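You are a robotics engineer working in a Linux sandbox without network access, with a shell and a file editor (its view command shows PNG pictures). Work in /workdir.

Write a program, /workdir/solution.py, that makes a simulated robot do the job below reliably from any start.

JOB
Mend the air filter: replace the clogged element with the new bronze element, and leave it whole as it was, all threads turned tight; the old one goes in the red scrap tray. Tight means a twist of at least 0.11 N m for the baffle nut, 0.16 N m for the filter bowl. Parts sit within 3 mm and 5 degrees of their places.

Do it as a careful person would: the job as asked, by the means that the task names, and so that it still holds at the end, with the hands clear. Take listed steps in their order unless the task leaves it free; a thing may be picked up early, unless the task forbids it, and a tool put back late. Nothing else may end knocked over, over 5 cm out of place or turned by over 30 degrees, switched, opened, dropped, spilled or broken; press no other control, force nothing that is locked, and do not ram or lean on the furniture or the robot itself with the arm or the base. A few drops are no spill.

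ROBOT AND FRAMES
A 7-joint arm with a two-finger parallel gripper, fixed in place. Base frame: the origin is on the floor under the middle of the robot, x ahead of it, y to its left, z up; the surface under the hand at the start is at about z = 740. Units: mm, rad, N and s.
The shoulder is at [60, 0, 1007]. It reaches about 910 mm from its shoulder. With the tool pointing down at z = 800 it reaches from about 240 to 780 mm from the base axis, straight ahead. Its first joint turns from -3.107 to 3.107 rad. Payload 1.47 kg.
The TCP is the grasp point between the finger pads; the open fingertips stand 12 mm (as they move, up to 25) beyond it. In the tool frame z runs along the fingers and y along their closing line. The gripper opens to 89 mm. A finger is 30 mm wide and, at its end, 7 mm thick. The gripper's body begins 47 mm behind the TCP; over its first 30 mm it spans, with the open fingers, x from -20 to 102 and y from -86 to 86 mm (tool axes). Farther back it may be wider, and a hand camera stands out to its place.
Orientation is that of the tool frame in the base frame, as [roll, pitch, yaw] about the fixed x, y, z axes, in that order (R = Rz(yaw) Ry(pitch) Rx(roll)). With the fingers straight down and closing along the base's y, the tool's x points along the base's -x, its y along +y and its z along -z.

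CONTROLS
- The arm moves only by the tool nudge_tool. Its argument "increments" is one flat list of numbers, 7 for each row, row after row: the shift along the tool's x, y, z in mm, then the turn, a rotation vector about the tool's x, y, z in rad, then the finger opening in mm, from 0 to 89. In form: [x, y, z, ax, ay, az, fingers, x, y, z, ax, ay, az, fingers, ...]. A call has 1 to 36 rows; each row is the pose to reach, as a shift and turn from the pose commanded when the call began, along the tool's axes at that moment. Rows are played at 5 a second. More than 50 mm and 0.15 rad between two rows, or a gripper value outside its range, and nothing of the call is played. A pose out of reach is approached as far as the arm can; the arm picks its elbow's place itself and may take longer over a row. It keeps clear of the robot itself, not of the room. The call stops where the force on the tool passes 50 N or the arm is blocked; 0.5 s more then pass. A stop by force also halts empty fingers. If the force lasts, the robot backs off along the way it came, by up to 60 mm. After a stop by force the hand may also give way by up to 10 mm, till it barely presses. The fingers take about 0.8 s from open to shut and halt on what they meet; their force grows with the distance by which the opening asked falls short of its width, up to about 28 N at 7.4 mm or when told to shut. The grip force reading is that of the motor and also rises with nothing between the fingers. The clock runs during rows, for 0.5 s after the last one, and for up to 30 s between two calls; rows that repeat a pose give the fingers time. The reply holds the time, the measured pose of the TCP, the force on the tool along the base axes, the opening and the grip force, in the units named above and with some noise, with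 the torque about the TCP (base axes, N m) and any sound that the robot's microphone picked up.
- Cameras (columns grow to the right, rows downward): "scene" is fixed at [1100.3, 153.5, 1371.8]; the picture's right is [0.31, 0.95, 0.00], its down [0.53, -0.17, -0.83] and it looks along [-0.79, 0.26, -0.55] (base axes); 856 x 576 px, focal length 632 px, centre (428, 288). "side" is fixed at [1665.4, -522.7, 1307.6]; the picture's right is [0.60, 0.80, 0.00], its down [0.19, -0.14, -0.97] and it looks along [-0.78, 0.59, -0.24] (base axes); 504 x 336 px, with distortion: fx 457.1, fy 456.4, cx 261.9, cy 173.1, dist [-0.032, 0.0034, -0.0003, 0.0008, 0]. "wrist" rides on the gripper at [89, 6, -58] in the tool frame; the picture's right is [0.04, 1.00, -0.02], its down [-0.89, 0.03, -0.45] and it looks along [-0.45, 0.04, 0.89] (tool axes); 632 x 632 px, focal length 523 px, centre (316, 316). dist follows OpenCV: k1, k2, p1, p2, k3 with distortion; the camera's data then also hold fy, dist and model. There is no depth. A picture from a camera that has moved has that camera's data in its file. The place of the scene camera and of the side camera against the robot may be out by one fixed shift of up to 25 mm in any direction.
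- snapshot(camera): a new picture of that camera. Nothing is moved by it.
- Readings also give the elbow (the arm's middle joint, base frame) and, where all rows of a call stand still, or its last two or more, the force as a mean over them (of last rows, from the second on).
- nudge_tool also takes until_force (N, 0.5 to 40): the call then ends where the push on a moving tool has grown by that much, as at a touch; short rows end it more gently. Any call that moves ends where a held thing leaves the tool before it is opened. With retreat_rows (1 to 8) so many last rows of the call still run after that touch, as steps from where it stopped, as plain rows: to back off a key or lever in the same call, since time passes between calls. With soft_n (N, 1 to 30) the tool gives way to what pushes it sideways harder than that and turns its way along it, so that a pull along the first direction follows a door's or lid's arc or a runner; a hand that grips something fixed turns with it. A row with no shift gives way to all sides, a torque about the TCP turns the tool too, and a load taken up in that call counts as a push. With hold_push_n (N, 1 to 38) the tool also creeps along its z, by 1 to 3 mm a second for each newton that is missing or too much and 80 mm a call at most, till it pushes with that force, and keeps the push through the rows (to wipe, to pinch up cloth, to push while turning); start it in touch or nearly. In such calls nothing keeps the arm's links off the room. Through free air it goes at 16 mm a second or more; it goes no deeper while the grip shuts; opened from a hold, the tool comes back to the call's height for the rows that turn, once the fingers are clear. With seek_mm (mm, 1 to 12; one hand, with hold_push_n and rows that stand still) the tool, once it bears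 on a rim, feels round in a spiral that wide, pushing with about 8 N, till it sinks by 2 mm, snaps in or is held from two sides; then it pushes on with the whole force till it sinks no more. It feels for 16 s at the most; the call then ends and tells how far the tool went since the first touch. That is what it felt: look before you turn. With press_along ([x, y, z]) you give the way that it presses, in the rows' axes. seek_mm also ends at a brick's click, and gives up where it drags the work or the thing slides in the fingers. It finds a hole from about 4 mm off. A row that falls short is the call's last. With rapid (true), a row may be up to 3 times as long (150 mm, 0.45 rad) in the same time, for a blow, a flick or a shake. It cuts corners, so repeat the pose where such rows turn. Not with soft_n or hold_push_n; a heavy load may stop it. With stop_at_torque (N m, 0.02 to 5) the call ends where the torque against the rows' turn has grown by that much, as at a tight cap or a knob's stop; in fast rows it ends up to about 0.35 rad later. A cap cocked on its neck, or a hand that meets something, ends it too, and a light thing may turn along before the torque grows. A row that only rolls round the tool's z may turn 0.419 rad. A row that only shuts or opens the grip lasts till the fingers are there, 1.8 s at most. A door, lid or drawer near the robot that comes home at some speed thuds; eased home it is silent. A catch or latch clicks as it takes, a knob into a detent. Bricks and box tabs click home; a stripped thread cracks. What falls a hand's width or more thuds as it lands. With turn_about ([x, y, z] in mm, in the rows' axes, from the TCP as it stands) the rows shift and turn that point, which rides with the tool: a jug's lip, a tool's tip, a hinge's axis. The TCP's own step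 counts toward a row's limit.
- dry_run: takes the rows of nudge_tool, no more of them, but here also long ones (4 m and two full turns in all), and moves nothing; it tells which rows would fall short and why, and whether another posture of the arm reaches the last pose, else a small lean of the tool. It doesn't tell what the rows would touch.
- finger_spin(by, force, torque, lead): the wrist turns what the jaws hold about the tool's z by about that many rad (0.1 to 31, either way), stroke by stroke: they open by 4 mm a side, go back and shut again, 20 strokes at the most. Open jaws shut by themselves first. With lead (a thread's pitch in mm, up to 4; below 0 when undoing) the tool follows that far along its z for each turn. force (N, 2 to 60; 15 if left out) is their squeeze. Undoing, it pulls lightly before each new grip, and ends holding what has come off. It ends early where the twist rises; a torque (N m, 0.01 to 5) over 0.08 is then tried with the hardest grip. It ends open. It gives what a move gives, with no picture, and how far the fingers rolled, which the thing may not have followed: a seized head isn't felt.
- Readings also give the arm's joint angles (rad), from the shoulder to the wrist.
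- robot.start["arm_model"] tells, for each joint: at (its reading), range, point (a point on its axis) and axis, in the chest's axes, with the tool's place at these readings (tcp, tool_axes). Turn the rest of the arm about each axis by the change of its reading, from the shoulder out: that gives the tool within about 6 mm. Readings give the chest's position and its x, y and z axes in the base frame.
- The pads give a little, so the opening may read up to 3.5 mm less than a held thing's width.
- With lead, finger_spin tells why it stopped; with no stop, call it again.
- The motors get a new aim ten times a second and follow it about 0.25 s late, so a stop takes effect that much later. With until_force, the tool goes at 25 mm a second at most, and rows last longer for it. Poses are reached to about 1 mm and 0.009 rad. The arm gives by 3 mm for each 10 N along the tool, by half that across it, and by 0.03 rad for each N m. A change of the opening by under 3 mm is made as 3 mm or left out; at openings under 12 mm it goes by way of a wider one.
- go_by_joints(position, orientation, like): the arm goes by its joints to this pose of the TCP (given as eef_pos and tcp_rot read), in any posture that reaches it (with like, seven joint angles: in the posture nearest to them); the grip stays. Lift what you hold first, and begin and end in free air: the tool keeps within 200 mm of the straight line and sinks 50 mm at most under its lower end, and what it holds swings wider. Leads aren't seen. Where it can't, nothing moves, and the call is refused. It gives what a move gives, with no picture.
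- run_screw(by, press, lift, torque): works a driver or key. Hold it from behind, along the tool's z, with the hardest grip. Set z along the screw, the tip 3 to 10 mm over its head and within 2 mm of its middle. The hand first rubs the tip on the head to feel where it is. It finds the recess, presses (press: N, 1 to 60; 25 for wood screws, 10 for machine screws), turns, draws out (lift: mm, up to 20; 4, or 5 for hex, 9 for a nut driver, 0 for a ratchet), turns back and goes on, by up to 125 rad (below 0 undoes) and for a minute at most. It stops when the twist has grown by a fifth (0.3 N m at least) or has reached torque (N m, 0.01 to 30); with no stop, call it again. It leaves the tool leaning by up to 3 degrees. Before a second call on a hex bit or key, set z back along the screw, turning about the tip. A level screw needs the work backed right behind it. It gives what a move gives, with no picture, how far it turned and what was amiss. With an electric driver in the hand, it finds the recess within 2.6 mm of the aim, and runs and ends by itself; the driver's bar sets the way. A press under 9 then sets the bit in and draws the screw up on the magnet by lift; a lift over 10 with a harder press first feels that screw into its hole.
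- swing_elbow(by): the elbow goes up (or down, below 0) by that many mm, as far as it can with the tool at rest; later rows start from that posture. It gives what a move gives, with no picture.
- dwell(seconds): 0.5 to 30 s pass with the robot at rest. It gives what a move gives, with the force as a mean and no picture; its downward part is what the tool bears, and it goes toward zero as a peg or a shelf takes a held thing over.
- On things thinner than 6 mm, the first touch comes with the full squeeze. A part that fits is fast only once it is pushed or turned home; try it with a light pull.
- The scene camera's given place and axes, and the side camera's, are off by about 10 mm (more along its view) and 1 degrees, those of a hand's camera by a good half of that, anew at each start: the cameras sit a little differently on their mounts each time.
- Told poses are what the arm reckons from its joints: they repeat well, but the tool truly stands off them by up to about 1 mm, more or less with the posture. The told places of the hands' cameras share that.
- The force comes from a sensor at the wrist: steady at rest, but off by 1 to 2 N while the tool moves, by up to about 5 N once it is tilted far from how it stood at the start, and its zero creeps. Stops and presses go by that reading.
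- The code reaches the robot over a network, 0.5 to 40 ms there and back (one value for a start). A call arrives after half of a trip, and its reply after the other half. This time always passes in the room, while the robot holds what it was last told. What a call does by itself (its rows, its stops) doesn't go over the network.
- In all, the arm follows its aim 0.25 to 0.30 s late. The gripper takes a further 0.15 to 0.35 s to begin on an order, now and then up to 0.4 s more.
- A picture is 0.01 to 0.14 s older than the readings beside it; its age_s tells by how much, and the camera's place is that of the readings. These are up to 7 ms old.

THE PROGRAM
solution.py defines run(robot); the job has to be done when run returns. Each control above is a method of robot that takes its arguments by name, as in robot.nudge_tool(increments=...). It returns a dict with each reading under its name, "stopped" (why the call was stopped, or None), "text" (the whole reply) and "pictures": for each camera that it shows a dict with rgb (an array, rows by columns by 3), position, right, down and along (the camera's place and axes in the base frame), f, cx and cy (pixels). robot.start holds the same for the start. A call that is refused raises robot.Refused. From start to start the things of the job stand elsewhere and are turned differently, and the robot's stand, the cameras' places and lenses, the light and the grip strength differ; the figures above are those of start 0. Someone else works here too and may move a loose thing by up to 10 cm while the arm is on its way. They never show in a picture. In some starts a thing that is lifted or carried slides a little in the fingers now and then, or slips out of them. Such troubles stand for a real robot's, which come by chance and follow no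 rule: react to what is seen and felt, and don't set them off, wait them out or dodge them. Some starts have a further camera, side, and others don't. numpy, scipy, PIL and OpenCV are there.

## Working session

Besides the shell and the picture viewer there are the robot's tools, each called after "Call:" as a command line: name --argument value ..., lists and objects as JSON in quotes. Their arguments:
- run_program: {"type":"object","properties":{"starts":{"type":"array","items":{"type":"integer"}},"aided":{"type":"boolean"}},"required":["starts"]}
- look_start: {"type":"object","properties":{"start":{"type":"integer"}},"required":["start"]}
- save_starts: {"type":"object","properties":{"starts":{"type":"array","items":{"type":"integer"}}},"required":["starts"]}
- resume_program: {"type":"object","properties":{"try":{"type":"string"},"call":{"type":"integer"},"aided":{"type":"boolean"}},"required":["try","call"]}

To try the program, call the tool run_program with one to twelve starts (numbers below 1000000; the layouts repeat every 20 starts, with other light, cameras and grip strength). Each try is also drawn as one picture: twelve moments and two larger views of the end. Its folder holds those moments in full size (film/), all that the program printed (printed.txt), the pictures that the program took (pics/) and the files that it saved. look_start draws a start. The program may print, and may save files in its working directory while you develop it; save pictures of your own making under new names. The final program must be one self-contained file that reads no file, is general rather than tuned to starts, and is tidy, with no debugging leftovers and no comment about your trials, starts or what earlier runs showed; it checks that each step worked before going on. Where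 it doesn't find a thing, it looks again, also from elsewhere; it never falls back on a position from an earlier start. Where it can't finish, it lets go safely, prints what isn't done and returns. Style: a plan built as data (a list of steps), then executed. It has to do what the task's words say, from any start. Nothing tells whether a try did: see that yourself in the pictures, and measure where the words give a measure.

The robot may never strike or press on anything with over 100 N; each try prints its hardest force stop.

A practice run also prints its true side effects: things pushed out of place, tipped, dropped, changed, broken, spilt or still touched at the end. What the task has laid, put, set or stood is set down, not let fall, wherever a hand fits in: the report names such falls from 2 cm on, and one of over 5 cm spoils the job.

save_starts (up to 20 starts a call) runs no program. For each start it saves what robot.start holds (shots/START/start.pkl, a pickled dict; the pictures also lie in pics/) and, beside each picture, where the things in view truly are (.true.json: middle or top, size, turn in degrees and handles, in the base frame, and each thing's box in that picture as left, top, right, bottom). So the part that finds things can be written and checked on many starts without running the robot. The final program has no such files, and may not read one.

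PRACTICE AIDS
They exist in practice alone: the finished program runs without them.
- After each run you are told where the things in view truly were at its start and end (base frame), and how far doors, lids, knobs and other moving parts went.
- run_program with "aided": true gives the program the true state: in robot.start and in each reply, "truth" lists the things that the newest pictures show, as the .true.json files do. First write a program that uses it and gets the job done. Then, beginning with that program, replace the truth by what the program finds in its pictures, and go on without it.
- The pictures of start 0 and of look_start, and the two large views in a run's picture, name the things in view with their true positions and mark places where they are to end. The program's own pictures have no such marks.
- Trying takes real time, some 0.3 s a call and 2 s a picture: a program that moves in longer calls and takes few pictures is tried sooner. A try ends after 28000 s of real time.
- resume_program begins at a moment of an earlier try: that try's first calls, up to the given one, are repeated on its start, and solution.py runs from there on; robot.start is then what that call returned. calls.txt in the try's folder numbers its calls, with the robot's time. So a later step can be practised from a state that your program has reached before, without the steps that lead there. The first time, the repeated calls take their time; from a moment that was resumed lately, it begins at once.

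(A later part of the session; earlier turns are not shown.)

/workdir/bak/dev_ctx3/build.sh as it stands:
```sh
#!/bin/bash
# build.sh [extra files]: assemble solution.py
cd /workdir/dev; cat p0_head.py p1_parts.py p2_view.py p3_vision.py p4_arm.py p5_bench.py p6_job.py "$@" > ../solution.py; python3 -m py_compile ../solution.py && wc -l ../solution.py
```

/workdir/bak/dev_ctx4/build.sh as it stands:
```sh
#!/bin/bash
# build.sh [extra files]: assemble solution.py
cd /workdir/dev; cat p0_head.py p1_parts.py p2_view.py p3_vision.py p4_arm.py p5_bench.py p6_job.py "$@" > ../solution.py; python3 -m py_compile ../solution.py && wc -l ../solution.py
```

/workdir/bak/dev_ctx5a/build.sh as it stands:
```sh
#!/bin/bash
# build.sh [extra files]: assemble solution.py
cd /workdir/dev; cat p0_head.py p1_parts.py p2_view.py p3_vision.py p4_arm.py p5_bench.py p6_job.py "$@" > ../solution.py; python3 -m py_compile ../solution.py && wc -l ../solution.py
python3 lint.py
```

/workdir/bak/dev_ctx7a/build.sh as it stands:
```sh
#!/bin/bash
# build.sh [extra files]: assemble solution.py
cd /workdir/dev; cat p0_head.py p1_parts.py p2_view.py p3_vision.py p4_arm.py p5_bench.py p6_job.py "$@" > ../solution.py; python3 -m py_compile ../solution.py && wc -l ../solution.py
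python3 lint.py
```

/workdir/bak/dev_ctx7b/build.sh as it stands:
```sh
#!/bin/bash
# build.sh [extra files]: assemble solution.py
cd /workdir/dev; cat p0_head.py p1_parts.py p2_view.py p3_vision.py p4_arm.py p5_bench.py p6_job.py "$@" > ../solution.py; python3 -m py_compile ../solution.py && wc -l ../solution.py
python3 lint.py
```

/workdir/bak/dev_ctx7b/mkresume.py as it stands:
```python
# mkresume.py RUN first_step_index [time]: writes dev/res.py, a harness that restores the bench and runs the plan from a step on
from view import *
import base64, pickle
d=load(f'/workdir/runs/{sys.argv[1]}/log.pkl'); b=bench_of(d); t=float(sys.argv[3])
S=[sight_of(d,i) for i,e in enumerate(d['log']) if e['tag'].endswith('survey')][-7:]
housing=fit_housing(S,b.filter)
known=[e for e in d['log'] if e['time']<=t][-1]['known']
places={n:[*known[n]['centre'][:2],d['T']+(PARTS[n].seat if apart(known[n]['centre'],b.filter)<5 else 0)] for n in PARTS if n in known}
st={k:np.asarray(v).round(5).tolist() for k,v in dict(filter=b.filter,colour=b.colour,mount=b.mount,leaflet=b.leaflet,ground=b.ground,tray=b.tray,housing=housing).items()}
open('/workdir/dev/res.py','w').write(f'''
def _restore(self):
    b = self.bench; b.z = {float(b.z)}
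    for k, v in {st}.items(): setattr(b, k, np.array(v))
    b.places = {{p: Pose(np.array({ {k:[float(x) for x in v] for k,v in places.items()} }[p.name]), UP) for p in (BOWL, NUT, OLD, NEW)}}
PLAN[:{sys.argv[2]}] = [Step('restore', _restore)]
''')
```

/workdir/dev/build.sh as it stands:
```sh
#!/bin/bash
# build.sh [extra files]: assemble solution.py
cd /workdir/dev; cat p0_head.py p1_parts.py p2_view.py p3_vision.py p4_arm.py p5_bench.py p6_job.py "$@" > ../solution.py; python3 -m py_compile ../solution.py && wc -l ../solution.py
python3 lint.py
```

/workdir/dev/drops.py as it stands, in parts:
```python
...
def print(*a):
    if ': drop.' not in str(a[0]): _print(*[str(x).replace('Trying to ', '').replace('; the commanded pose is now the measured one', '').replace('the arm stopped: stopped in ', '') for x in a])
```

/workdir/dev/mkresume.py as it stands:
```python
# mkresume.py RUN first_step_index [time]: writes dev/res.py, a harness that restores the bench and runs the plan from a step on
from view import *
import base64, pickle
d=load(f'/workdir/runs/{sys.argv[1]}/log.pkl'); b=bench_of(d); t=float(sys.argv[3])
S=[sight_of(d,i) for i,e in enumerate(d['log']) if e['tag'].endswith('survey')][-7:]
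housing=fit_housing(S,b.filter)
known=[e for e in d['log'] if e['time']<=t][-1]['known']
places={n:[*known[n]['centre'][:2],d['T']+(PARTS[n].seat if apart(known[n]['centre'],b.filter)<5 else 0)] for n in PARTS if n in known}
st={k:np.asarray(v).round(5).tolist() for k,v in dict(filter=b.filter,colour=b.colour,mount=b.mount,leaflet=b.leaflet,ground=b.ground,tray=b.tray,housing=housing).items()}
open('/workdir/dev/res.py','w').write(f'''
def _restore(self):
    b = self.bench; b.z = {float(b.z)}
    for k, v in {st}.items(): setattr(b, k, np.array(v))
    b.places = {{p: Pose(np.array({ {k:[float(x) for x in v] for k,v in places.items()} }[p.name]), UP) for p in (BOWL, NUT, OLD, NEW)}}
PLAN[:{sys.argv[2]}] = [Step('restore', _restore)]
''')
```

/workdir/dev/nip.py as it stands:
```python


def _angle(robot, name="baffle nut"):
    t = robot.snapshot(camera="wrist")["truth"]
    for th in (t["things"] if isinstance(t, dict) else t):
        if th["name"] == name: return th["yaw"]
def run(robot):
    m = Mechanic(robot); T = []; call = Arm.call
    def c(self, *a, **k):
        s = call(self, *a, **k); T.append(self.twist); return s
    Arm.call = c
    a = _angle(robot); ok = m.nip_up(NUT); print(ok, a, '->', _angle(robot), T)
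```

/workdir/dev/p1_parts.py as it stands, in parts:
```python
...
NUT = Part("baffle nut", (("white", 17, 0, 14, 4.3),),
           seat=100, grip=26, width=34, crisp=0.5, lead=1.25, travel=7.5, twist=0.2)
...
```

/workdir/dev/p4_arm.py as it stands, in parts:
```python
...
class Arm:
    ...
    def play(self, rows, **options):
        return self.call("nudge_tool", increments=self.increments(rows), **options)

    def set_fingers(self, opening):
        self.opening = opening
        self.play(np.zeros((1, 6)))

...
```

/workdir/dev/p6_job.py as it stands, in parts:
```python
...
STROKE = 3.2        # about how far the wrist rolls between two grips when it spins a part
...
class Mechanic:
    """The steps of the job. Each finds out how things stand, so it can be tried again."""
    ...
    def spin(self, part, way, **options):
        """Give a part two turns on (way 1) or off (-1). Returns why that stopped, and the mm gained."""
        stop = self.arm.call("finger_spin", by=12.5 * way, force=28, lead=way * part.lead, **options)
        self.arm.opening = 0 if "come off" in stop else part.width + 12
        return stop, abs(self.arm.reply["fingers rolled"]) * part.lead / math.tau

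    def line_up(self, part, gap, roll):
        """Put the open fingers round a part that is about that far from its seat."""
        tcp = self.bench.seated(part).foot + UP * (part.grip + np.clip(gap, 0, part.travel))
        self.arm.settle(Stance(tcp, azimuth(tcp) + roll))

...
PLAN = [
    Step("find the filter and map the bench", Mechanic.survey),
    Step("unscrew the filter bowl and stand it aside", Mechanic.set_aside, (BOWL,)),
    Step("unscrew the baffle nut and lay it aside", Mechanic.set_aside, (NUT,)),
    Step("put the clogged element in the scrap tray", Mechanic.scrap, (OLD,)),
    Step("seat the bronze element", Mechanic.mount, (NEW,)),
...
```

```bash
cd /workdir/dev; sed -n 200,206p ../runs/046_start329/trace.txt | cut -c1-100; t=$(sed -n 203p ../runs/046_start329/trace.txt | cut -d' ' -f1); grep " $t s" ../runs/046_start329/calls.txt; python3 mkresume.py 046_start329 5 $t
cat > curve.py <<'E'


def _angle(robot, name):
    t = robot.snapshot(camera="wrist")["truth"]
    for th in (t["things"] if isinstance(t, dict) else t):
        if th["name"] == name: return th["yaw"], th["centre"][2]
def _curve(self, part):
    arm = self.arm; robot = arm.robot; a0 = _angle(robot, part.name); gap = part.travel
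    for _ in range(8):
        stop, gained = self.spin(part, 1, torque=part.twist); gap -= gained
        if stop: break
        self.line_up(part, gap, STROKE / 2)
    a = _angle(robot, part.name); print(part.name, 'gap', round(gap, 2), a0, a, (a0[0] - a[0]) % 360)
    arm.set_fingers(0)
    arm.play([[0, 0, 0, 0, 0, -0.15 * k] for k in (1, 2, 3, 4, 5, 6, 7, 8, 8)]); o = []
    for i in range(30):
        T = []
        for j in range(5):
            arm.play([[0, 0, 0, 0, 0, 0.012]]); T.append(arm.twist)
        o.append("%d:%.2f" % ((a0[0] - _angle(robot, part.name)[0]) % 360, np.mean(T)))
        if np.mean(T) > 0.45: break
    print(' '.join(o))
Mechanic.tighten = _curve
PLAN[3:] = []
E
./build.sh res.py curve.py
```

```text
411.9 nudge_tool locate>travel>move  [459.7 312.7 240.7] w 88.9 0.1 F [0.3, 0.0, 0.0] Tz 0.0 j [ 0.3
412.7 swing_elbow locate>travel>raise_elbow {'by': 200} [459.7 312.6 239.7] w 88.9 0.1 F [0.1, 0.3, 
413.7 nudge_tool travel>settle>move  [459.2 312.6 215.3] w 88.9 0.2 F [0.4, 0.3, -0.1] Tz 0.0 j [ 0.
414.6 nudge_tool travel>settle>move  [460.3 313.3 215.2] w 88.9 0.1 F [0.4, 0.1, -0.2] Tz 0.0 j [ 0.
   picture 21 wrist scrap>locate
   fit ['take_stock', 'refit'] baffle nut 1 [445.9 451.7 744.4] tilt 0 score 1.10 2 err [-0.1 -0.3  
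   fit ['take_stock', 'refit'] filter bowl 1 [109.8 447.1 744.4] tilt 0 score 0.00 0 err [ 1.8 -3.9 
152 414.6 s nudge_tool
153 414.6 s snapshot
1378 ../solution.py
```

Call:
resume_program --try "046_start329" --call 152 --aided true

```text
start 329: the program ran to its end; ended at 938 s after 373 calls; force stops 0; side effects: none; picture: runs/056_start329/film.png
truly, at the start (base frame, mm): bronze element middle [285.0, 308.0, 765.0], turned 116.0 degrees; baffle nut middle [263.0, 437.0, 853.0], turned -144.0 degrees; filter bowl middle [263.0, 437.0, 847.0], turned -137.0 degrees; clogged element middle [263.0, 437.0, 823.0], turned -13.0 degrees; red scrap tray top [437.0, 295.0, 748.0], turned -93.0 degrees
truly, at the end (base frame, mm): bronze element middle [285.0, 308.0, 765.0], turned 116.0 degrees; baffle nut middle [263.0, 437.0, 851.0], turned -92.0 degrees; filter bowl middle [263.0, 437.0, 845.0], turned 124.0 degrees; clogged element middle [437.0, 294.0, 769.0], turned -40.0 degrees; red scrap tray top [437.0, 295.0, 748.0], turned -93.0 degrees; filter leaflet middle [418.0, 657.0, 877.0], turned -15.0 degrees; scrap tray middle [437.0, 295.0, 759.0], turned -93.0 degrees
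baffle nut gap 0.04 (-91.0, 859.0) (-89.0, 851.0) 358.0
293:0.01 296:0.01 300:0.01 303:0.02 306:0.01 310:0.01 313:0.02 317:0.01 320:0.01 324:0.02 327:0.01 330:0.01 334:0.01 337:0.03 339:0.03 342:0.06 345:0.08 348:0.09 352:0.12 355:0.13 358:0.14 1:0.22 1:0.54
filter bowl gap -0.18 (-54.0, 850.0) (130.0, 845.0) 176.0
111:0.03 114:0.03 118:0.03 121:0.04 125:0.04 128:0.03 132:0.03 135:0.03 139:0.03 142:0.03 145:0.03 149:0.03 152:0.04 156:0.06 159:0.09 162:0.12 166:0.16 169:0.20 172:0.23 176:0.28 179:0.29 182:0.38 182:0.90
The filter is mended.
```

```bash
cd /workdir/dev; python3 mkresume.py 046_start329 4 414.6; ./build.sh res.py curve.py
```

```text
1378 ../solution.py
```

Call:
resume_program --try "046_start329" --call 152 --aided true

```text
start 329: the program ran to its end; ended at 796 s after 249 calls; force stops 0; side effects: none; picture: runs/057_start329/film.png
truly, at the start (base frame, mm): bronze element middle [285.0, 308.0, 765.0], turned 116.0 degrees; baffle nut middle [263.0, 437.0, 853.0], turned -144.0 degrees; filter bowl middle [263.0, 437.0, 847.0], turned -137.0 degrees; clogged element middle [263.0, 437.0, 823.0], turned -13.0 degrees; red scrap tray top [437.0, 295.0, 748.0], turned -93.0 degrees
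truly, at the end (base frame, mm): bronze element middle [263.0, 437.0, 823.0], turned -140.0 degrees; baffle nut middle [263.0, 437.0, 851.0], turned -103.0 degrees; filter bowl middle [108.0, 451.0, 797.0], turned -36.0 degrees; clogged element middle [437.0, 294.0, 769.0], turned -40.0 degrees; red scrap tray top [437.0, 295.0, 748.0], turned -93.0 degrees; filter leaflet middle [418.0, 657.0, 877.0], turned -15.0 degrees; scrap tray middle [437.0, 295.0, 759.0], turned -93.0 degrees
baffle nut gap 0.01 (-91.0, 859.0) (-89.0, 851.0) 358.0
292:0.01 295:0.01 299:0.01 302:0.01 306:-0.01 309:0.00 312:0.00 316:0.01 319:-0.00 323:0.01 326:-0.00 329:-0.00 333:0.00 336:-0.00 339:-0.00 343:0.01 346:0.00 350:0.02 353:-0.00 356:-0.02 359:0.05 2:0.14 4:0.14 7:0.34 9:0.38 12:0.54
The filter is mended.
```

```bash
cd /workdir/dev; cat > curve0.py <<'E'


def _angle(robot, name):
    t = robot.snapshot(camera="wrist")["truth"]
    for th in (t["things"] if isinstance(t, dict) else t):
        if th["name"] == name: return th["yaw"], th["centre"][2]
_uns = Mechanic.unscrew
def _curve(self, part):
    if part != NUT: return _uns(self, part)
    arm = self.arm; robot = arm.robot; a0 = _angle(robot, part.name)
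    self.line_up(part, 0, 0)
    arm.set_fingers(0)
    for way, n in ((-1, 14), (1, 40)):
        o = []
        for i in range(n):
            T = []
            for j in range(5):
                arm.play([[0, 0, 0, 0, 0, way * 0.012]]); T.append(arm.twist)
            o.append("%d:%.2f" % ((a0[0] - _angle(robot, part.name)[0] + 180) % 360 - 180, np.mean(T)))
            if np.mean(T) > 0.45: break
        print(' '.join(o))
    raise SystemExit
Mechanic.unscrew = _curve
E
./build.sh curve0.py
```

```text
1371 ../solution.py
```

Call:
run_program --starts '[332,333,337]' --aided true

```text
start 332: the program ran to its end; ended at 374 s after 320 calls; force stops 0; side effects: af baffle is still touched; picture: runs/058_start332/film.png
truly, at the start (base frame, mm): bronze element middle [541.0, 429.0, 752.0], turned 148.0 degrees; baffle nut middle [301.0, 619.0, 838.0], turned -53.0 degrees; filter bowl middle [301.0, 619.0, 832.0], turned -53.0 degrees; clogged element middle [301.0, 619.0, 810.0], turned -53.0 degrees; red scrap tray top [314.0, 450.0, 735.0], turned 26.0 degrees; scrap tray middle [314.0, 450.0, 746.0], turned 26.0 degrees
truly, at the end (base frame, mm): bronze element middle [541.0, 429.0, 752.0], turned 148.0 degrees; baffle nut middle [301.0, 619.0, 838.0], turned -67.0 degrees; filter bowl middle [186.0, 538.0, 784.0], turned -144.0 degrees; clogged element middle [301.0, 619.0, 810.0], turned -53.0 degrees; red scrap tray top [314.0, 450.0, 735.0], turned 26.0 degrees; scrap tray middle [314.0, 450.0, 746.0], turned 26.0 degrees; filter leaflet middle [515.0, 717.0, 864.0], turned -53.0 degrees
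-4:-0.01 -7:-0.02 -11:-0.01 -14:-0.01 -17:-0.01 -21:-0.02 -24:-0.01 -28:-0.01 -31:-0.02 -34:-0.01 -38:-0.02 -42:-0.01 -45:-0.02 -48:-0.01
-45:0.02 -42:0.01 -38:0.01 -35:0.01 -31:0.02 -28:0.02 -25:0.01 -21:0.02 -18:0.02 -14:0.02 -11:0.02 -7:0.01 -4:0.02 0:0.02 3:0.03 6:0.16 8:0.28 8:0.29 8:0.20 8:0.08 8:0.20 10:0.37 12:0.45 14:0.52

start 333: the program ran to its end; ended at 368 s after 325 calls; force stops 0; side effects: af baffle is still touched; picture: runs/058_start333/film.png
truly, at the start (base frame, mm): bronze element middle [258.0, 408.0, 752.0], turned -63.0 degrees; baffle nut middle [24.0, 504.0, 838.0], turned 6.0 degrees; filter bowl middle [24.0, 504.0, 833.0], turned 161.0 degrees; clogged element middle [24.0, 504.0, 810.0], turned 6.0 degrees; red scrap tray top [183.0, 547.0, 735.0], turned 127.0 degrees; scrap tray middle [183.0, 547.0, 746.0], turned 127.0 degrees
truly, at the end (base frame, mm): bronze element middle [258.0, 408.0, 752.0], turned -63.0 degrees; baffle nut middle [24.0, 504.0, 838.0], turned -9.0 degrees; filter bowl middle [137.0, 406.0, 784.0], turned -131.0 degrees; clogged element middle [24.0, 504.0, 810.0], turned 6.0 degrees; red scrap tray top [183.0, 547.0, 735.0], turned 127.0 degrees; scrap tray middle [183.0, 547.0, 746.0], turned 127.0 degrees; filter leaflet middle [38.0, 816.0, 864.0], turned -4.0 degrees
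-4:-0.04 -7:-0.04 -11:-0.03 -14:-0.03 -17:-0.04 -21:-0.03 -24:-0.04 -28:-0.04 -31:-0.04 -35:-0.04 -38:-0.04 -41:-0.04 -45:-0.04 -48:-0.05
-45:-0.01 -42:-0.01 -38:-0.01 -35:-0.01 -31:-0.01 -28:-0.00 -25:-0.00 -21:-0.01 -18:-0.01 -14:-0.00 -11:-0.00 -7:-0.01 -4:-0.01 -1:-0.02 3:0.01 5:0.12 7:0.21 7:0.17 7:0.11 8:0.16 11:0.34 13:0.37 15:0.46

start 337: the program ran to its end; ended at 415 s after 418 calls; force stops 0; side effects: af baffle is still touched; picture: runs/058_start337/film.png
truly, at the start (base frame, mm): bronze element middle [161.0, 364.0, 767.0], turned 115.0 degrees; baffle nut middle [100.0, 472.0, 853.0], turned 96.0 degrees; filter bowl middle [100.0, 472.0, 848.0], turned 101.0 degrees; clogged element middle [100.0, 472.0, 825.0], turned 7.0 degrees; red scrap tray top [253.0, 431.0, 750.0], turned 100.0 degrees; scrap tray middle [253.0, 431.0, 761.0], turned 100.0 degrees
truly, at the end (base frame, mm): bronze element middle [161.0, 364.0, 767.0], turned 115.0 degrees; baffle nut middle [100.0, 472.0, 853.0], turned 10.0 degrees; filter bowl middle [249.0, 553.0, 799.0], turned -169.0 degrees; clogged element middle [100.0, 472.0, 825.0], turned 7.0 degrees; red scrap tray top [253.0, 431.0, 750.0], turned 100.0 degrees; scrap tray middle [253.0, 431.0, 761.0], turned 100.0 degrees; filter leaflet middle [288.0, 749.0, 878.0], turned 8.0 degrees
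-3:-0.01 -7:-0.01 -10:-0.01 -14:-0.01 -17:-0.01 -21:-0.00 -24:-0.01 -28:-0.01 -31:-0.01 -35:-0.00 -38:-0.00 -42:-0.00 -45:-0.01 -49:-0.01
-46:0.01 -43:0.02 -39:0.00 -36:0.01 -33:0.02 -29:0.02 -26:0.02 -22:0.02 -19:0.02 -16:0.02 -12:0.02 -9:0.02 -5:0.02 -2:0.02 2:0.02 5:0.02 9:0.02 12:0.01 16:0.01 19:0.02 22:0.01 26:0.01 29:-0.00 33:0.01 36:0.02 40:0.01 43:0.02 46:0.03 50:0.03 53:0.03 56:0.01 59:0.03 63:0.02 66:0.01 69:0.02 73:0.02 76:0.02 80:0.03 83:0.02 86:0.04
```

```bash
cd /workdir/dev; cat >> nip.py <<'E'
    arm = m.arm; robot.dwell(seconds=20); z = arm.twist; print('after 20 s', _angle(robot)); arm.set_fingers(0); o = []
    for i in range(14):
        arm.play([[0, 0, 0, 0, 0, -0.015]]); del T[:]
        for j in range(6): arm.play([[0, 0, 0, 0, 0, 0]])
        o.append("%d:%.2f" % (_angle(robot), np.mean(T) - z))
    print(' '.join(o))
E
./build.sh nip.py
```

```text
1366 ../solution.py
```

Call:
resume_program --try "046_start329" --call 228 --aided true

```text
start 329: the program ran to its end; ended at 800 s after 150 calls; force stops 0; side effects: af baffle is still touched; picture: runs/059_start329/film.png
truly, at the start (base frame, mm): bronze element middle [285.0, 308.0, 765.0], turned 116.0 degrees; baffle nut middle [263.0, 437.0, 853.0], turned -144.0 degrees; filter bowl middle [263.0, 437.0, 847.0], turned -137.0 degrees; clogged element middle [263.0, 437.0, 823.0], turned -13.0 degrees; red scrap tray top [437.0, 295.0, 748.0], turned -93.0 degrees
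truly, at the end (base frame, mm): bronze element middle [263.0, 437.0, 823.0], turned -141.0 degrees; baffle nut middle [263.0, 437.0, 851.0], turned -90.0 degrees; filter bowl middle [108.0, 451.0, 797.0], turned -36.0 degrees; clogged element middle [437.0, 294.0, 769.0], turned -40.0 degrees; red scrap tray top [437.0, 295.0, 748.0], turned -93.0 degrees; scrap tray middle [437.0, 295.0, 759.0], turned -93.0 degrees; filter leaflet middle [418.0, 657.0, 877.0], turned -15.0 degrees
True -90.0 -> -98.0 [-0.03, 0.04, 0.08, 0.1, 0.07, 0.2, 0.21, 0.22, 0.24, 0.09, 0.2, 0.18, 0.23, 0.26, 0.14, 0.31, 0.19, 0.37, 0.26, 0.23, 0.14, 0.3, 0.2, 0.24, 0.15, 0.37, 0.31, 0.19, 0.39, 0.24, 0.31, 0.36, 0.0]
after 20 s -98.0
-98:-0.09 -98:-0.12 -98:-0.13 -97:-0.10 -97:-0.12 -96:-0.13 -96:-0.14 -95:-0.12 -94:-0.13 -94:-0.11 -93:-0.10 -92:-0.11 -91:-0.08 -90:-0.05
```

Call:
resume_program --try "046_start336" --call 251 --aided true

```text
start 336: the program ran to its end; ended at 922 s after 167 calls; force stops 0; side effects: af baffle is still touched; picture: runs/060_start336/film.png
truly, at the start (base frame, mm): bronze element middle [506.0, 467.0, 764.0], turned -21.0 degrees; baffle nut middle [111.0, 465.0, 852.0], turned 151.0 degrees; filter bowl middle [111.0, 465.0, 846.0], turned -95.0 degrees; clogged element middle [111.0, 465.0, 822.0], turned -1.0 degrees; red scrap tray top [359.0, 541.0, 747.0], turned -106.0 degrees; scrap tray middle [359.0, 541.0, 758.0], turned -106.0 degrees
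truly, at the end (base frame, mm): bronze element middle [110.0, 466.0, 822.0], turned 16.0 degrees; baffle nut middle [111.0, 465.0, 850.0], turned -134.0 degrees; filter bowl middle [218.0, 589.0, 796.0], turned -178.0 degrees; clogged element middle [360.0, 540.0, 768.0], turned -1.0 degrees; scrap tray middle [359.0, 541.0, 758.0], turned -106.0 degrees; filter leaflet middle [189.0, 778.0, 876.0], turned -3.0 degrees
True -132.0 -> -141.0 [-0.1, 0.05, 0.1, 0.09, 0.17, 0.19, 0.11, 0.15, 0.14, 0.22, 0.19, 0.19, 0.2, 0.15, 0.23, 0.14, 0.26, 0.14, 0.27, 0.1, 0.31, 0.18, 0.25, 0.26, 0.1, 0.17, 0.2, 0.28, 0.16, 0.39, 0.29, 0.17, 0.38, 0.33, 0.13, 0.44, 0.21, 0.43, 0.26, 0.27, 0.2, 0.29, 0.37, 0.29, 0.17, 0.51, 0.39, 0.23, 0.23, -0.01]
after 20 s -141.0
-141:-0.14 -141:-0.05 -141:-0.11 -140:-0.08 -140:-0.15 -140:-0.18 -139:-0.14 -139:-0.18 -138:-0.20 -137:-0.22 -137:-0.22 -136:-0.18 -135:-0.13 -134:-0.12
```

```bash
cd /workdir/dev; ./build.sh; cp ../solution.py ../bak/solution_ctx7c.py; mkdir -p ../bak/dev_ctx7c; cp *.py *.sh ../bak/dev_ctx7c/; ./build.sh debug.py; awk '/^[0-9]/{d=$1-t; t=$1; if(d>14) print NR, d, $0}' ../runs/046_start331/trace.txt | sed "s/j \[.*\] ln\S*//; s/F \[.*\] Tz/Tz/" | cut -c1-200
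```

```text
1348 ../solution.py
1417 ../solution.py
74 53.6 127.8 finger_spin pick>unscrew>spin {'by': -12.5, 'force': 28, 'lead': -2.0} [295.  420.5 119.4] w 65.6 0.0 Tz 0.0  -12.5 
78 62.5 197.6 finger_spin pick>unscrew>spin {'by': -12.5, 'force': 28, 'lead': -2.0} [295.2 420.2 126.2] w 66.0 0.1 Tz 0.0  -12.5 
81 64 267.9 finger_spin pick>unscrew>spin {'by': -12.5, 'force': 28, 'lead': -2.0} [295.8 419.9 125. ] w 66.0 0.1 Tz 0.0  -12.5 
84 63 336.9 finger_spin pick>unscrew>spin {'by': -12.5, 'force': 28, 'lead': -2.0} [295.7 419.7 125. ] w 66.0 0.0 Tz 0.0  -12.5 
87 67.1 410.3 finger_spin pick>unscrew>spin {'by': -12.5, 'force': 28, 'lead': -2.0} [295.3 420.1 124.1] w 66.0 0.1 Tz 0.0  -9.2 
90 64.4 480.8 finger_spin pick>unscrew>spin {'by': -12.5, 'force': 28, 'lead': -2.0} [295.8 419.3 126. ] w 66.0 0.1 Tz 0.0  -12.5 
93 64 551.1 finger_spin pick>unscrew>spin {'by': -12.5, 'force': 28, 'lead': -2.0} [295.7 419.6 127.7] w 66.0 0.0 Tz 0.0  -12.5 
96 68.8 626.3 finger_spin pick>unscrew>spin {'by': -12.5, 'force': 28, 'lead': -2.0} [295.3 419.8 124.6] w 66.4 0.1 Tz 0.0  -9.9 
101 36.1 670.8 finger_spin pick>unscrew>spin {'by': -12.5, 'force': 28, 'lead': -2.0} [294.9 419.7 125.8] w 52.0 26.5 Tz 0.0  -9.2 it has come off its thread and is still held
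155 53.8 787.4 finger_spin pick>unscrew>spin {'by': -12.5, 'force': 28, 'lead': -1.25} [295.1 420.7 129.4] w 52.4 0.1 Tz 0.0  -12.5 
159 53.4 848.0 finger_spin pick>unscrew>spin {'by': -12.5, 'force': 28, 'lead': -1.25} [295.9 419.8 131.5] w 52.0 0.0 Tz 0.0  -12.5 
398 53.7 1157.2 finger_spin _mtight>tighten>spin {'by': 12.5, 'force': 28, 'lead': 1.25, 'torque': 0.2} [294.9 419.7 131.6] w 52.0 0.0 Tz 0.0  12.5 
400 44.7 1205.2 finger_spin _mtight>tighten>spin {'by': 12.5, 'force': 28, 'lead': 1.25, 'torque': 0.2} [294.9 420.3 129.2] w 52.4 0.0 Tz 0.0  12.5 
403 43.7 1255.2 finger_spin _mtight>tighten>spin {'by': 12.5, 'force': 28, 'lead': 1.25, 'torque': 0.2} [295.3 420.4 126.2] w 52.0 0.1 Tz 0.0  12.5 
460 51.5 1386.2 finger_spin _mtight>tighten>spin {'by': 12.5, 'force': 28, 'lead': 2.0, 'torque': 0.28} [295.  420.  116.9] w 65.2 0.0 Tz 0.0  12.5 
462 17 1406.6 finger_spin _mtight>tighten>spin {'by': 12.5, 'force': 28, 'lead': 2.0, 'torque': 0.28} [295.4 420.2 113.8] w 66.0 0.0 Tz 0.0  2.9 the twist at the wrist rose to the torque asked for
```

Call:
run_program --starts '[340,341,342,343,344,345,346,347,348,349,350,351]' --aided true

```text
start 340: the program ran to its end; ended at 1023 s after 434 calls; force stops 0; side effects: none; picture: runs/061_start340/film.png
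truly, at the start (base frame, mm): bronze element middle [691.0, 326.0, 761.0], turned -160.0 degrees; baffle nut middle [323.0, 412.0, 848.0], turned -100.0 degrees; filter bowl middle [323.0, 412.0, 843.0], turned -110.0 degrees; clogged element middle [323.0, 412.0, 819.0], turned -11.0 degrees; red scrap tray top [520.0, 391.0, 744.0], turned 157.0 degrees
truly, at the end (base frame, mm): bronze element middle [323.0, 412.0, 819.0], turned -129.0 degrees; baffle nut middle [323.0, 412.0, 847.0], turned 147.0 degrees; filter bowl middle [323.0, 412.0, 841.0], turned -22.0 degrees; clogged element middle [519.0, 390.0, 765.0], turned -17.0 degrees; red scrap tray top [520.0, 391.0, 744.0], turned 157.0 degrees; scrap tray middle [520.0, 391.0, 755.0], turned 157.0 degrees; filter leaflet middle [491.0, 687.0, 873.0], turned 1.0 degrees
Trying to screw the filter bowl on tight: the arm stopped: stopped in row 6: the held thing left the tool; the commanded pose is now the measured one.
Trying to screw the filter bowl on tight: the arm stopped: stopped in row 6: the held thing left the tool; the commanded pose is now the measured one.
The filter is mended.
filter err [0.2 0.8] z err 0.4 time 1023.4 pics 59

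start 341: the program ran to its end; ended at 909 s after 380 calls; force stops 0; side effects: none; picture: runs/061_start341/film.png
truly, at the start (base frame, mm): bronze element middle [260.0, 496.0, 766.0], turned 6.0 degrees; baffle nut middle [108.0, 443.0, 855.0], turned -107.0 degrees; filter bowl middle [108.0, 443.0, 847.0], turned -3.0 degrees; clogged element middle [108.0, 443.0, 824.0], turned -3.0 degrees; red scrap tray top [313.0, 372.0, 749.0], turned -91.0 degrees
truly, at the end (base frame, mm): bronze element middle [108.0, 444.0, 824.0], turned 0.0 degrees; baffle nut middle [108.0, 443.0, 852.0], turned 62.0 degrees; filter bowl middle [108.0, 443.0, 847.0], turned -96.0 degrees; clogged element middle [313.0, 372.0, 770.0], turned -42.0 degrees; red scrap tray top [313.0, 372.0, 749.0], turned -91.0 degrees; scrap tray middle [313.0, 372.0, 760.0], turned -91.0 degrees; filter leaflet middle [344.0, 734.0, 878.0], turned -14.0 degrees
The filter is mended.
filter err [0.4 0.8] z err 0.5 time 908.6 pics 42

start 342: the program ran to its end; ended at 954 s after 334 calls; force stops 0; side effects: none; picture: runs/061_start342/film.png
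truly, at the start (base frame, mm): bronze element middle [550.0, 323.0, 760.0], turned -51.0 degrees; baffle nut middle [252.0, 475.0, 846.0], turned -10.0 degrees; filter bowl middle [252.0, 475.0, 841.0], turned 75.0 degrees; clogged element middle [252.0, 475.0, 818.0], turned -10.0 degrees; red scrap tray top [420.0, 438.0, 743.0], turned -135.0 degrees; filter leaflet middle [329.0, 756.0, 872.0], turned -22.0 degrees
truly, at the end (base frame, mm): bronze element middle [252.0, 476.0, 818.0], turned -17.0 degrees; baffle nut middle [252.0, 475.0, 846.0], turned 63.0 degrees; filter bowl middle [252.0, 475.0, 841.0], turned 171.0 degrees; clogged element middle [420.0, 437.0, 764.0], turned -27.0 degrees; red scrap tray top [420.0, 438.0, 743.0], turned -135.0 degrees; scrap tray middle [420.0, 438.0, 754.0], turned -135.0 degrees; filter leaflet middle [329.0, 756.0, 872.0], turned -22.0 degrees
The filter is mended.
filter err [0.1 0.5] z err 0.8 time 954.4 pics 45

start 343: the program ran to its end; ended at 920 s after 342 calls; force stops 0; side effects: none; picture: runs/061_start343/film.png
truly, at the start (base frame, mm): bronze element middle [23.0, 556.0, 765.0], turned 81.0 degrees; baffle nut middle [-11.0, 471.0, 851.0], turned 15.0 degrees; filter bowl middle [-11.0, 471.0, 846.0], turned -80.0 degrees; clogged element middle [-11.0, 471.0, 823.0], turned 15.0 degrees; red scrap tray top [226.0, 494.0, 748.0], turned 96.0 degrees; filter leaflet middle [-69.0, 734.0, 876.0], turned 25.0 degrees
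truly, at the end (base frame, mm): bronze element middle [-11.0, 471.0, 823.0], turned -41.0 degrees; baffle nut middle [-11.0, 471.0, 851.0], turned -79.0 degrees; filter bowl middle [-11.0, 471.0, 845.0], turned -173.0 degrees; clogged element middle [225.0, 493.0, 769.0], turned -18.0 degrees; red scrap tray top [226.0, 494.0, 748.0], turned 96.0 degrees; scrap tray middle [226.0, 494.0, 759.0], turned 96.0 degrees; filter leaflet middle [-69.0, 734.0, 876.0], turned 25.0 degrees
   in hand clogged element [-1.   0.   9.8] tilt 1 t 450.1
MOVED baffle nut [ 48. 357. 751.] [-26. 299. 751.] tilt 0 t 539.8 tcp [ 48.5 356.4 769.5]
Trying to screw the baffle nut on tight: the baffle nut has moved.
The filter is mended.
filter err [0.  0.2] z err -0.5 time 920.2 pics 47

start 344: the program ran to its end; ended at 912 s after 354 calls; force stops 0; side effects: none; picture: runs/061_start344/film.png
truly, at the start (base frame, mm): bronze element middle [532.0, 439.0, 769.0], turned -64.0 degrees; baffle nut middle [145.0, 515.0, 856.0], turned -174.0 degrees; filter bowl middle [145.0, 515.0, 849.0], turned 52.0 degrees; clogged element middle [145.0, 515.0, 827.0], turned 8.0 degrees; red scrap tray top [356.0, 612.0, 752.0], turned -142.0 degrees
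truly, at the end (base frame, mm): bronze element middle [145.0, 516.0, 827.0], turned -26.0 degrees; baffle nut middle [145.0, 515.0, 855.0], turned -103.0 degrees; filter bowl middle [145.0, 515.0, 849.0], turned -42.0 degrees; clogged element middle [357.0, 611.0, 773.0], turned 12.0 degrees; red scrap tray top [356.0, 612.0, 752.0], turned -142.0 degrees; scrap tray middle [356.0, 612.0, 763.0], turned -142.0 degrees; filter leaflet middle [162.0, 842.0, 881.0], turned 9.0 degrees
The filter is mended.
filter err [ 0.4 -0.7] z err -0.3 time 912.4 pics 45

start 345: the program ran to its end; ended at 910 s after 320 calls; force stops 0; side effects: none; picture: runs/061_start345/film.png
truly, at the start (base frame, mm): bronze element middle [408.0, -256.0, 751.0], turned -7.0 degrees; baffle nut middle [461.0, -35.0, 837.0], turned -76.0 degrees; filter bowl middle [461.0, -35.0, 831.0], turned -76.0 degrees; clogged element middle [461.0, -35.0, 809.0], turned -76.0 degrees; red scrap tray top [591.0, -314.0, 734.0], turned 119.0 degrees
truly, at the end (base frame, mm): bronze element middle [461.0, -35.0, 809.0], turned 25.0 degrees; baffle nut middle [461.0, -35.0, 837.0], turned -9.0 degrees; filter bowl middle [461.0, -35.0, 831.0], turned -170.0 degrees; clogged element middle [590.0, -313.0, 755.0], turned -83.0 degrees; red scrap tray top [591.0, -314.0, 734.0], turned 119.0 degrees; scrap tray middle [591.0, -314.0, 745.0], turned 119.0 degrees; yellow hose plug middle [751.0, -605.0, 738.0], turned 22.0 degrees; filter leaflet middle [761.0, 21.0, 863.0], turned -67.0 degrees; green hose plug middle [818.0, -656.0, 738.0], turned 57.0 degrees
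The filter is mended.
filter err [ 0.3 -0.1] z err 0.0 time 909.9 pics 46

start 346: the program ran to its end; ended at 892 s after 324 calls; force stops 0; side effects: none; picture: runs/061_start346/film.png
truly, at the start (base frame, mm): bronze element middle [314.0, 486.0, 768.0], turned -156.0 degrees; baffle nut middle [212.0, 471.0, 854.0], turned -7.0 degrees; filter bowl middle [212.0, 471.0, 849.0], turned 87.0 degrees; clogged element middle [212.0, 471.0, 826.0], turned -7.0 degrees; red scrap tray top [484.0, 438.0, 751.0], turned 53.0 degrees; filter leaflet middle [254.0, 721.0, 880.0], turned 5.0 degrees; scrap tray middle [484.0, 438.0, 762.0], turned 53.0 degrees
truly, at the end (base frame, mm): bronze element middle [212.0, 472.0, 826.0], turned -89.0 degrees; baffle nut middle [212.0, 471.0, 854.0], turned 64.0 degrees; filter bowl middle [212.0, 471.0, 848.0], turned -8.0 degrees; clogged element middle [485.0, 437.0, 772.0], turned -23.0 degrees; red scrap tray top [484.0, 438.0, 751.0], turned 53.0 degrees; scrap tray middle [484.0, 438.0, 762.0], turned 53.0 degrees; filter leaflet middle [254.0, 721.0, 880.0], turned 5.0 degrees; blue hose plug middle [858.0, 485.0, 755.0], turned 94.0 degrees
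The filter is mended.
filter err [-0.1  0.9] z err 0.6 time 891.5 pics 42

start 347: the program ran to its end; ended at 1075 s after 462 calls; force stops 0; side effects: none; picture: runs/061_start347/film.png
truly, at the start (base frame, mm): bronze element middle [189.0, 540.0, 767.0], turned 128.0 degrees; baffle nut middle [143.0, 466.0, 855.0], turned -37.0 degrees; filter bowl middle [143.0, 466.0, 848.0], turned 114.0 degrees; clogged element middle [143.0, 466.0, 825.0], turned 1.0 degrees; red scrap tray top [421.0, 537.0, 750.0], turned 46.0 degrees; scrap tray middle [421.0, 537.0, 761.0], turned 46.0 degrees
truly, at the end (base frame, mm): bronze element middle [144.0, 466.0, 825.0], turned -78.0 degrees; baffle nut middle [143.0, 466.0, 853.0], turned -135.0 degrees; filter bowl middle [143.0, 466.0, 848.0], turned 22.0 degrees; clogged element middle [421.0, 536.0, 771.0], turned -22.0 degrees; red scrap tray top [421.0, 537.0, 750.0], turned 46.0 degrees; scrap tray middle [421.0, 537.0, 761.0], turned 46.0 degrees; filter leaflet middle [217.0, 774.0, 879.0], turned 4.0 degrees; yellow hose plug middle [809.0, 614.0, 754.0], turned 56.0 degrees
   in hand clogged element [ 0.5 -0.1  4.8] tilt 1 t 412.4
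Trying to seat the bronze element: the arm stopped: stopped in row 4: the held thing left the tool; the commanded pose is now the measured one.
The filter is mended.
filter err [0.7 0.3] z err 0.9 time 1075.2 pics 67

start 348: the program ran to its end; ended at 924 s after 313 calls; force stops 0; side effects: none; picture: runs/061_start348/film.png
truly, at the start (base frame, mm): bronze element middle [426.0, -129.0, 763.0], turned 30.0 degrees; baffle nut middle [436.0, 28.0, 850.0], turned 71.0 degrees; filter bowl middle [436.0, 28.0, 845.0], turned -151.0 degrees; clogged element middle [436.0, 28.0, 821.0], turned -77.0 degrees; red scrap tray top [393.0, -308.0, 746.0], turned -67.0 degrees; scrap tray middle [393.0, -308.0, 757.0], turned -67.0 degrees
truly, at the end (base frame, mm): bronze element middle [435.0, 29.0, 821.0], turned 73.0 degrees; baffle nut middle [436.0, 28.0, 849.0], turned 144.0 degrees; filter bowl middle [436.0, 28.0, 843.0], turned 115.0 degrees; clogged element middle [390.0, -307.0, 767.0], turned -98.0 degrees; red scrap tray top [393.0, -308.0, 746.0], turned -67.0 degrees; scrap tray middle [393.0, -308.0, 757.0], turned -67.0 degrees; blue hose plug middle [659.0, -552.0, 750.0], turned 19.0 degrees
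The filter is mended.
filter err [-0.3  0.4] z err 0.0 time 923.8 pics 43

start 349: the program ran to its end; ended at 890 s after 355 calls; force stops 0; side effects: none; picture: runs/061_start349/film.png
truly, at the start (base frame, mm): bronze element middle [285.0, 308.0, 765.0], turned 116.0 degrees; baffle nut middle [263.0, 437.0, 853.0], turned -144.0 degrees; filter bowl middle [263.0, 437.0, 847.0], turned -137.0 degrees; clogged element middle [263.0, 437.0, 823.0], turned -13.0 degrees; red scrap tray top [437.0, 295.0, 748.0], turned -93.0 degrees
truly, at the end (base frame, mm): bronze element middle [263.0, 438.0, 823.0], turned -141.0 degrees; baffle nut middle [263.0, 437.0, 851.0], turned -73.0 degrees; filter bowl middle [263.0, 437.0, 845.0], turned 48.0 degrees; clogged element middle [436.0, 294.0, 769.0], turned -40.0 degrees; red scrap tray top [437.0, 295.0, 748.0], turned -93.0 degrees; scrap tray middle [437.0, 295.0, 759.0], turned -93.0 degrees; filter leaflet middle [418.0, 657.0, 877.0], turned -15.0 degrees
   in hand filter bowl [ 2.1 -0.2  3. ] tilt 0 t 194.5
   in hand clogged element [0.2 0.3 5. ] tilt 0 t 418.5
The filter is mended.
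filter err [0.2 0.2] z err 0.6 time 890.2 pics 42

start 350: the program ran to its end; ended at 1769 s after 431 calls; force stops 0; side effects: none; picture: runs/061_start350/film.png
truly, at the start (base frame, mm): bronze element middle [667.0, 9.0, 763.0], turned -137.0 degrees; baffle nut middle [476.0, 257.0, 849.0], turned -36.0 degrees; filter bowl middle [476.0, 257.0, 845.0], turned -102.0 degrees; clogged element middle [476.0, 257.0, 821.0], turned -36.0 degrees; red scrap tray top [641.0, 149.0, 746.0], turned 25.0 degrees
truly, at the end (base frame, mm): bronze element middle [477.0, 257.0, 821.0], turned -73.0 degrees; baffle nut middle [476.0, 257.0, 849.0], turned 19.0 degrees; filter bowl middle [476.0, 257.0, 844.0], turned -99.0 degrees; clogged element middle [641.0, 148.0, 767.0], turned -45.0 degrees; red scrap tray top [641.0, 149.0, 746.0], turned 25.0 degrees; scrap tray middle [641.0, 149.0, 757.0], turned 25.0 degrees; filter leaflet middle [780.0, 381.0, 875.0], turned -27.0 degrees
Trying to unscrew the filter bowl and stand it aside: the arm stopped: stopped in row 11: the held thing left the tool; the commanded pose is now the measured one.
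Trying to unscrew the filter bowl and stand it aside: the filter bowl doesn't come off its thread.
MOVED filter bowl [357. 363. 795.] [426. 400. 795.] tilt 0 t 1606.0 tcp [356.7 362.5 878. ]
Trying to screw the filter bowl on tight: the filter bowl isn't where it was.
The filter is mended.
filter err [ 0.5 -0.6] z err 0.4 time 1769.4 pics 53

start 351: the program ran to its end; ended at 849 s after 336 calls; force stops 0; side effects: none; picture: runs/061_start351/film.png
truly, at the start (base frame, mm): bronze element middle [654.0, 233.0, 762.0], turned 105.0 degrees; baffle nut middle [296.0, 420.0, 850.0], turned 158.0 degrees; filter bowl middle [296.0, 420.0, 844.0], turned -119.0 degrees; clogged element middle [296.0, 420.0, 820.0], turned -6.0 degrees; red scrap tray top [551.0, 482.0, 745.0], turned 170.0 degrees
truly, at the end (base frame, mm): bronze element middle [295.0, 421.0, 820.0], turned 145.0 degrees; baffle nut middle [296.0, 420.0, 848.0], turned -129.0 degrees; filter bowl middle [296.0, 420.0, 842.0], turned -29.0 degrees; clogged element middle [553.0, 482.0, 766.0], turned -23.0 degrees; red scrap tray top [551.0, 482.0, 745.0], turned 170.0 degrees; scrap tray middle [551.0, 482.0, 756.0], turned 170.0 degrees; filter leaflet middle [445.0, 712.0, 874.0], turned 5.0 degrees; blue hose plug middle [916.0, 432.0, 749.0], turned 43.0 degrees
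The filter is mended.
filter err [-0.6 -0.1] z err -0.2 time 848.9 pics 45
```

```bash
cd /workdir; grep -n "unscrew>spin\|lift>move\|unscrew>set_f\|pick>unscrew \|fit \['.*refit.*bowl\|withdraw" runs/061_start350/trace.txt | head -32 | sed "s/j \[.*\] ln\S*//; s/{'by.*}//; s/; the comm.*//" | cut -c1-190; python3 - <<'E'
import glob,re
for f in sorted(glob.glob('/workdir/runs/061_*/trace.txt')):
    o=[];cur=[]
    for l in open(f):
        if 'nip_up' in l: cur.append(float(re.search(r'Tz (\S+)',l).group(1)))
        elif cur: o.append((len(cur)-2,max(cur),cur[-5:-1])); cur=[]
    print(f[18:26],o)
E
```

```text
71:   fit ['refit', 'fit_standing'] filter bowl 1 [475.6 256.3 791.7] tilt 0 score 0.93 2 err [-0.4 -0.7 -0.3] 0
72:   fit ['refit', 'fit_standing'] filter bowl 1 [475.6 256.3 791.7] tilt 0 score 0.93 2 err [-0.4 -0.7 -0.3] 0
82:135.8 finger_spin pick>unscrew>spin  [476.8 256.2 124.5] w 50.8 28.0 F [-0.3, -0.1, -0.4] Tz 0.0  -12.5 it has come off its thread and is still held
83:138.3 nudge_tool pick>lift>move {'until_force': 15} [476.7 255.9 166.9] w 40.3 0.0 F [-0.1, -0.3, 0.0] Tz 0.0   stopped in row 11: the held thing left the tool
84:139.5 nudge_tool withdraw>let_go>set_fingers  [476.6 255.9 166.9] w 60.5 0.1 F [-0.3, -0.5, 0.2] Tz -0.0   
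85:141.2 nudge_tool withdraw>let_go>move  [476.7 255.7 237.2] w 60.5 0.1 F [-0.3, -0.1, 0.2] Tz -0.0   
92:   fit ['best_of', 'refit'] filter bowl 1 [468.  250.1 742.4] tilt 0 score 0.43 1 err [ -8.   -6.9 -53.6] 0
93:   fit ['refit', 'fit_standing'] filter bowl 1 [475.9 256.2 795.3] tilt 0 score 0.93 2 err [-0.1 -0.8 -0.7] 0
101:223.6 finger_spin pick>unscrew>spin  [476.2 255.7 120.8] w 65.2 0.1 F [-0.1, -0.2, 0.0] Tz 0.0  -9.1 
103:291.8 finger_spin pick>unscrew>spin  [476.6 256.2 125.1] w 64.4 0.1 F [0.0, -0.2, 0.4] Tz -0.0  -12.5 
107:361.5 finger_spin pick>unscrew>spin  [476.2 256.9 125.5] w 64.1 0.1 F [-0.3, -0.1, 0.1] Tz -0.0  -12.5 
110:432.0 finger_spin pick>unscrew>spin  [476.5 256.8 126. ] w 64.1 0.0 F [-0.3, -0.1, 0.1] Tz 0.0  -12.5 
113:501.0 finger_spin pick>unscrew>spin  [476.7 255.6 126.8] w 64.1 0.1 F [-0.5, -0.2, 0.5] Tz -0.0  -12.5 
117:571.1 finger_spin pick>unscrew>spin  [475.9 257.2 126.9] w 64.1 0.0 F [-0.2, -0.2, 0.5] Tz 0.0  -12.5 
120:640.7 finger_spin pick>unscrew>spin  [476.1 256.6 128.2] w 64.4 0.0 F [-0.1, -0.1, 0.1] Tz 0.0  -12.5 
123:710.1 finger_spin pick>unscrew>spin  [476.1 256.8 126.6] w 64.4 0.0 F [-0.3, 0.1, 0.3] Tz 0.0  -12.5 
126:779.2 finger_spin pick>unscrew>spin  [476.3 256.9 126.5] w 64.4 0.0 F [-0.6, -0.3, 0.0] Tz -0.0  -12.5 
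130:850.6 finger_spin pick>unscrew>spin  [476.8 255.6 126.8] w 64.1 0.1 F [-0.3, -0.3, 0.1] Tz -0.0  -12.5 
131:852.4 nudge_tool withdraw>let_go>move  [476.9 255.7 197.1] w 64.1 0.1 F [-0.5, -0.2, -0.1] Tz -0.0   
141:   fit ['refit', 'fit_standing'] filter bowl 1 [475.7 256.1 795.4] tilt 0 score 0.95 2 err [-0.3 -0.9 -0.6] 0
142:   fit ['refit', 'fit_standing'] filter bowl 1 [475.7 256.1 795.4] tilt 0 score 0.95 2 err [-0.3 -0.9 -0.6] 0
151:949.5 finger_spin pick>unscrew>spin  [476.  256.3 118.1] w 88.9 0.1 F [-0.6, -0.1, 0.2] Tz 0.0  -9.2 
156:968.0 finger_spin pick>unscrew>spin  [476.2 256.  123.9] w 51.1 27.9 F [-0.3, 0.0, -0.8] Tz 0.0  -5.1 it has come off its thread and is still held
157:971.9 nudge_tool pick>lift>move {'until_force': 15} [476.4 255.4 186.5] w 51.1 27.3 F [-0.3, 0.0, -0.8] Tz 0.0   
180:   fit ['best_of', 'refit'] filter bowl 1 [356.9 362.6 742.4] tilt 0 score 0.95 2 err [-0.1 -0.4  0.4] 0
181:   fit ['refit', 'fit_standing'] filter bowl 1 [478.  261.4 787.4] tilt 0 score 0.17 0 err [ 121.  -101.6   45.4] 0
187:   fit ['take_stock', 'refit'] filter bowl 1 [356.9 363.3 742.4] tilt 0 score 0.95 2 err [-0.1  0.3  0.4] 0
196:1070.0 finger_spin pick>unscrew>spin  [476.5 257.1 128.8] w 51.8 0.0 F [-0.5, -0.2, 0.1] Tz -0.0  -12.5 
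199:1131.0 finger_spin pick>unscrew>spin  [476.1 256.5 131.5] w 51.5 0.0 F [-0.2, -0.3, 0.2] Tz -0.0  -12.5 
202:1191.8 finger_spin pick>unscrew>spin  [476.4 256.4 133.4] w 51.8 0.0 F [-0.4, -0.3, 0.1] Tz -0.0  -12.5 
205:1208.6 finger_spin pick>unscrew>spin  [475.6 256.  140.6] w 35.3 27.1 F [-0.4, -0.3, -0.3] Tz -0.0  -5.1 it has come off its thread and is still held
206:1210.3 nudge_tool pick>lift>move {'until_force': 15} [476.3 256.1 160.3] w 35.3 27.6 F [-0.6, -0.4, -0.2] Tz -0.0   
start340 [(14, 0.5, [0.5, 0.4, 0.2, 0.3]), (4, 0.3, [0.3, 0.2, 0.3, 0.3])]
start341 [(70, 0.5, [0.4, 0.4, 0.2, 0.5]), (22, 0.5, [0.5, 0.4, 0.4, 0.3]), (5, 0.3, [0.3, 0.3, 0.3, 0.3])]
start342 [(38, 0.6, [0.5, 0.4, 0.4, 0.2]), (4, 0.3, [0.3, 0.3, 0.3, 0.3])]
start343 [(11, 0.4, [0.3, 0.2, 0.2, 0.2]), (4, 0.2, [0.2, 0.2, 0.2, 0.2])]
start344 [(21, 0.5, [0.5, 0.3, 0.2, 0.2]), (14, 0.3, [0.3, 0.3, 0.3, 0.2])]
start345 [(27, 0.5, [0.5, 0.5, 0.4, 0.2]), (4, 0.2, [0.2, 0.2, 0.2, 0.2])]
start346 [(21, 0.4, [0.3, 0.4, 0.3, 0.4]), (4, 0.3, [0.3, 0.3, 0.3, 0.3])]
start347 [(16, 0.5, [0.4, 0.4, 0.2, 0.3]), (4, 0.3, [0.2, 0.3, 0.3, 0.2])]
start348 [(22, 0.4, [0.3, 0.4, 0.2, 0.3]), (4, 0.3, [0.3, 0.3, 0.3, 0.3])]
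start349 [(56, 0.5, [0.4, 0.2, 0.4, 0.4]), (4, 0.3, [0.2, 0.3, 0.3, 0.3])]
start350 [(36, 0.4, [0.4, 0.2, 0.3, 0.3]), (4, 0.2, [0.2, 0.2, 0.2, 0.2])]
start351 [(27, 0.3, [0.3, 0.3, 0.3, 0.3]), (4, 0.3, [0.2, 0.2, 0.3, 0.2])]
```

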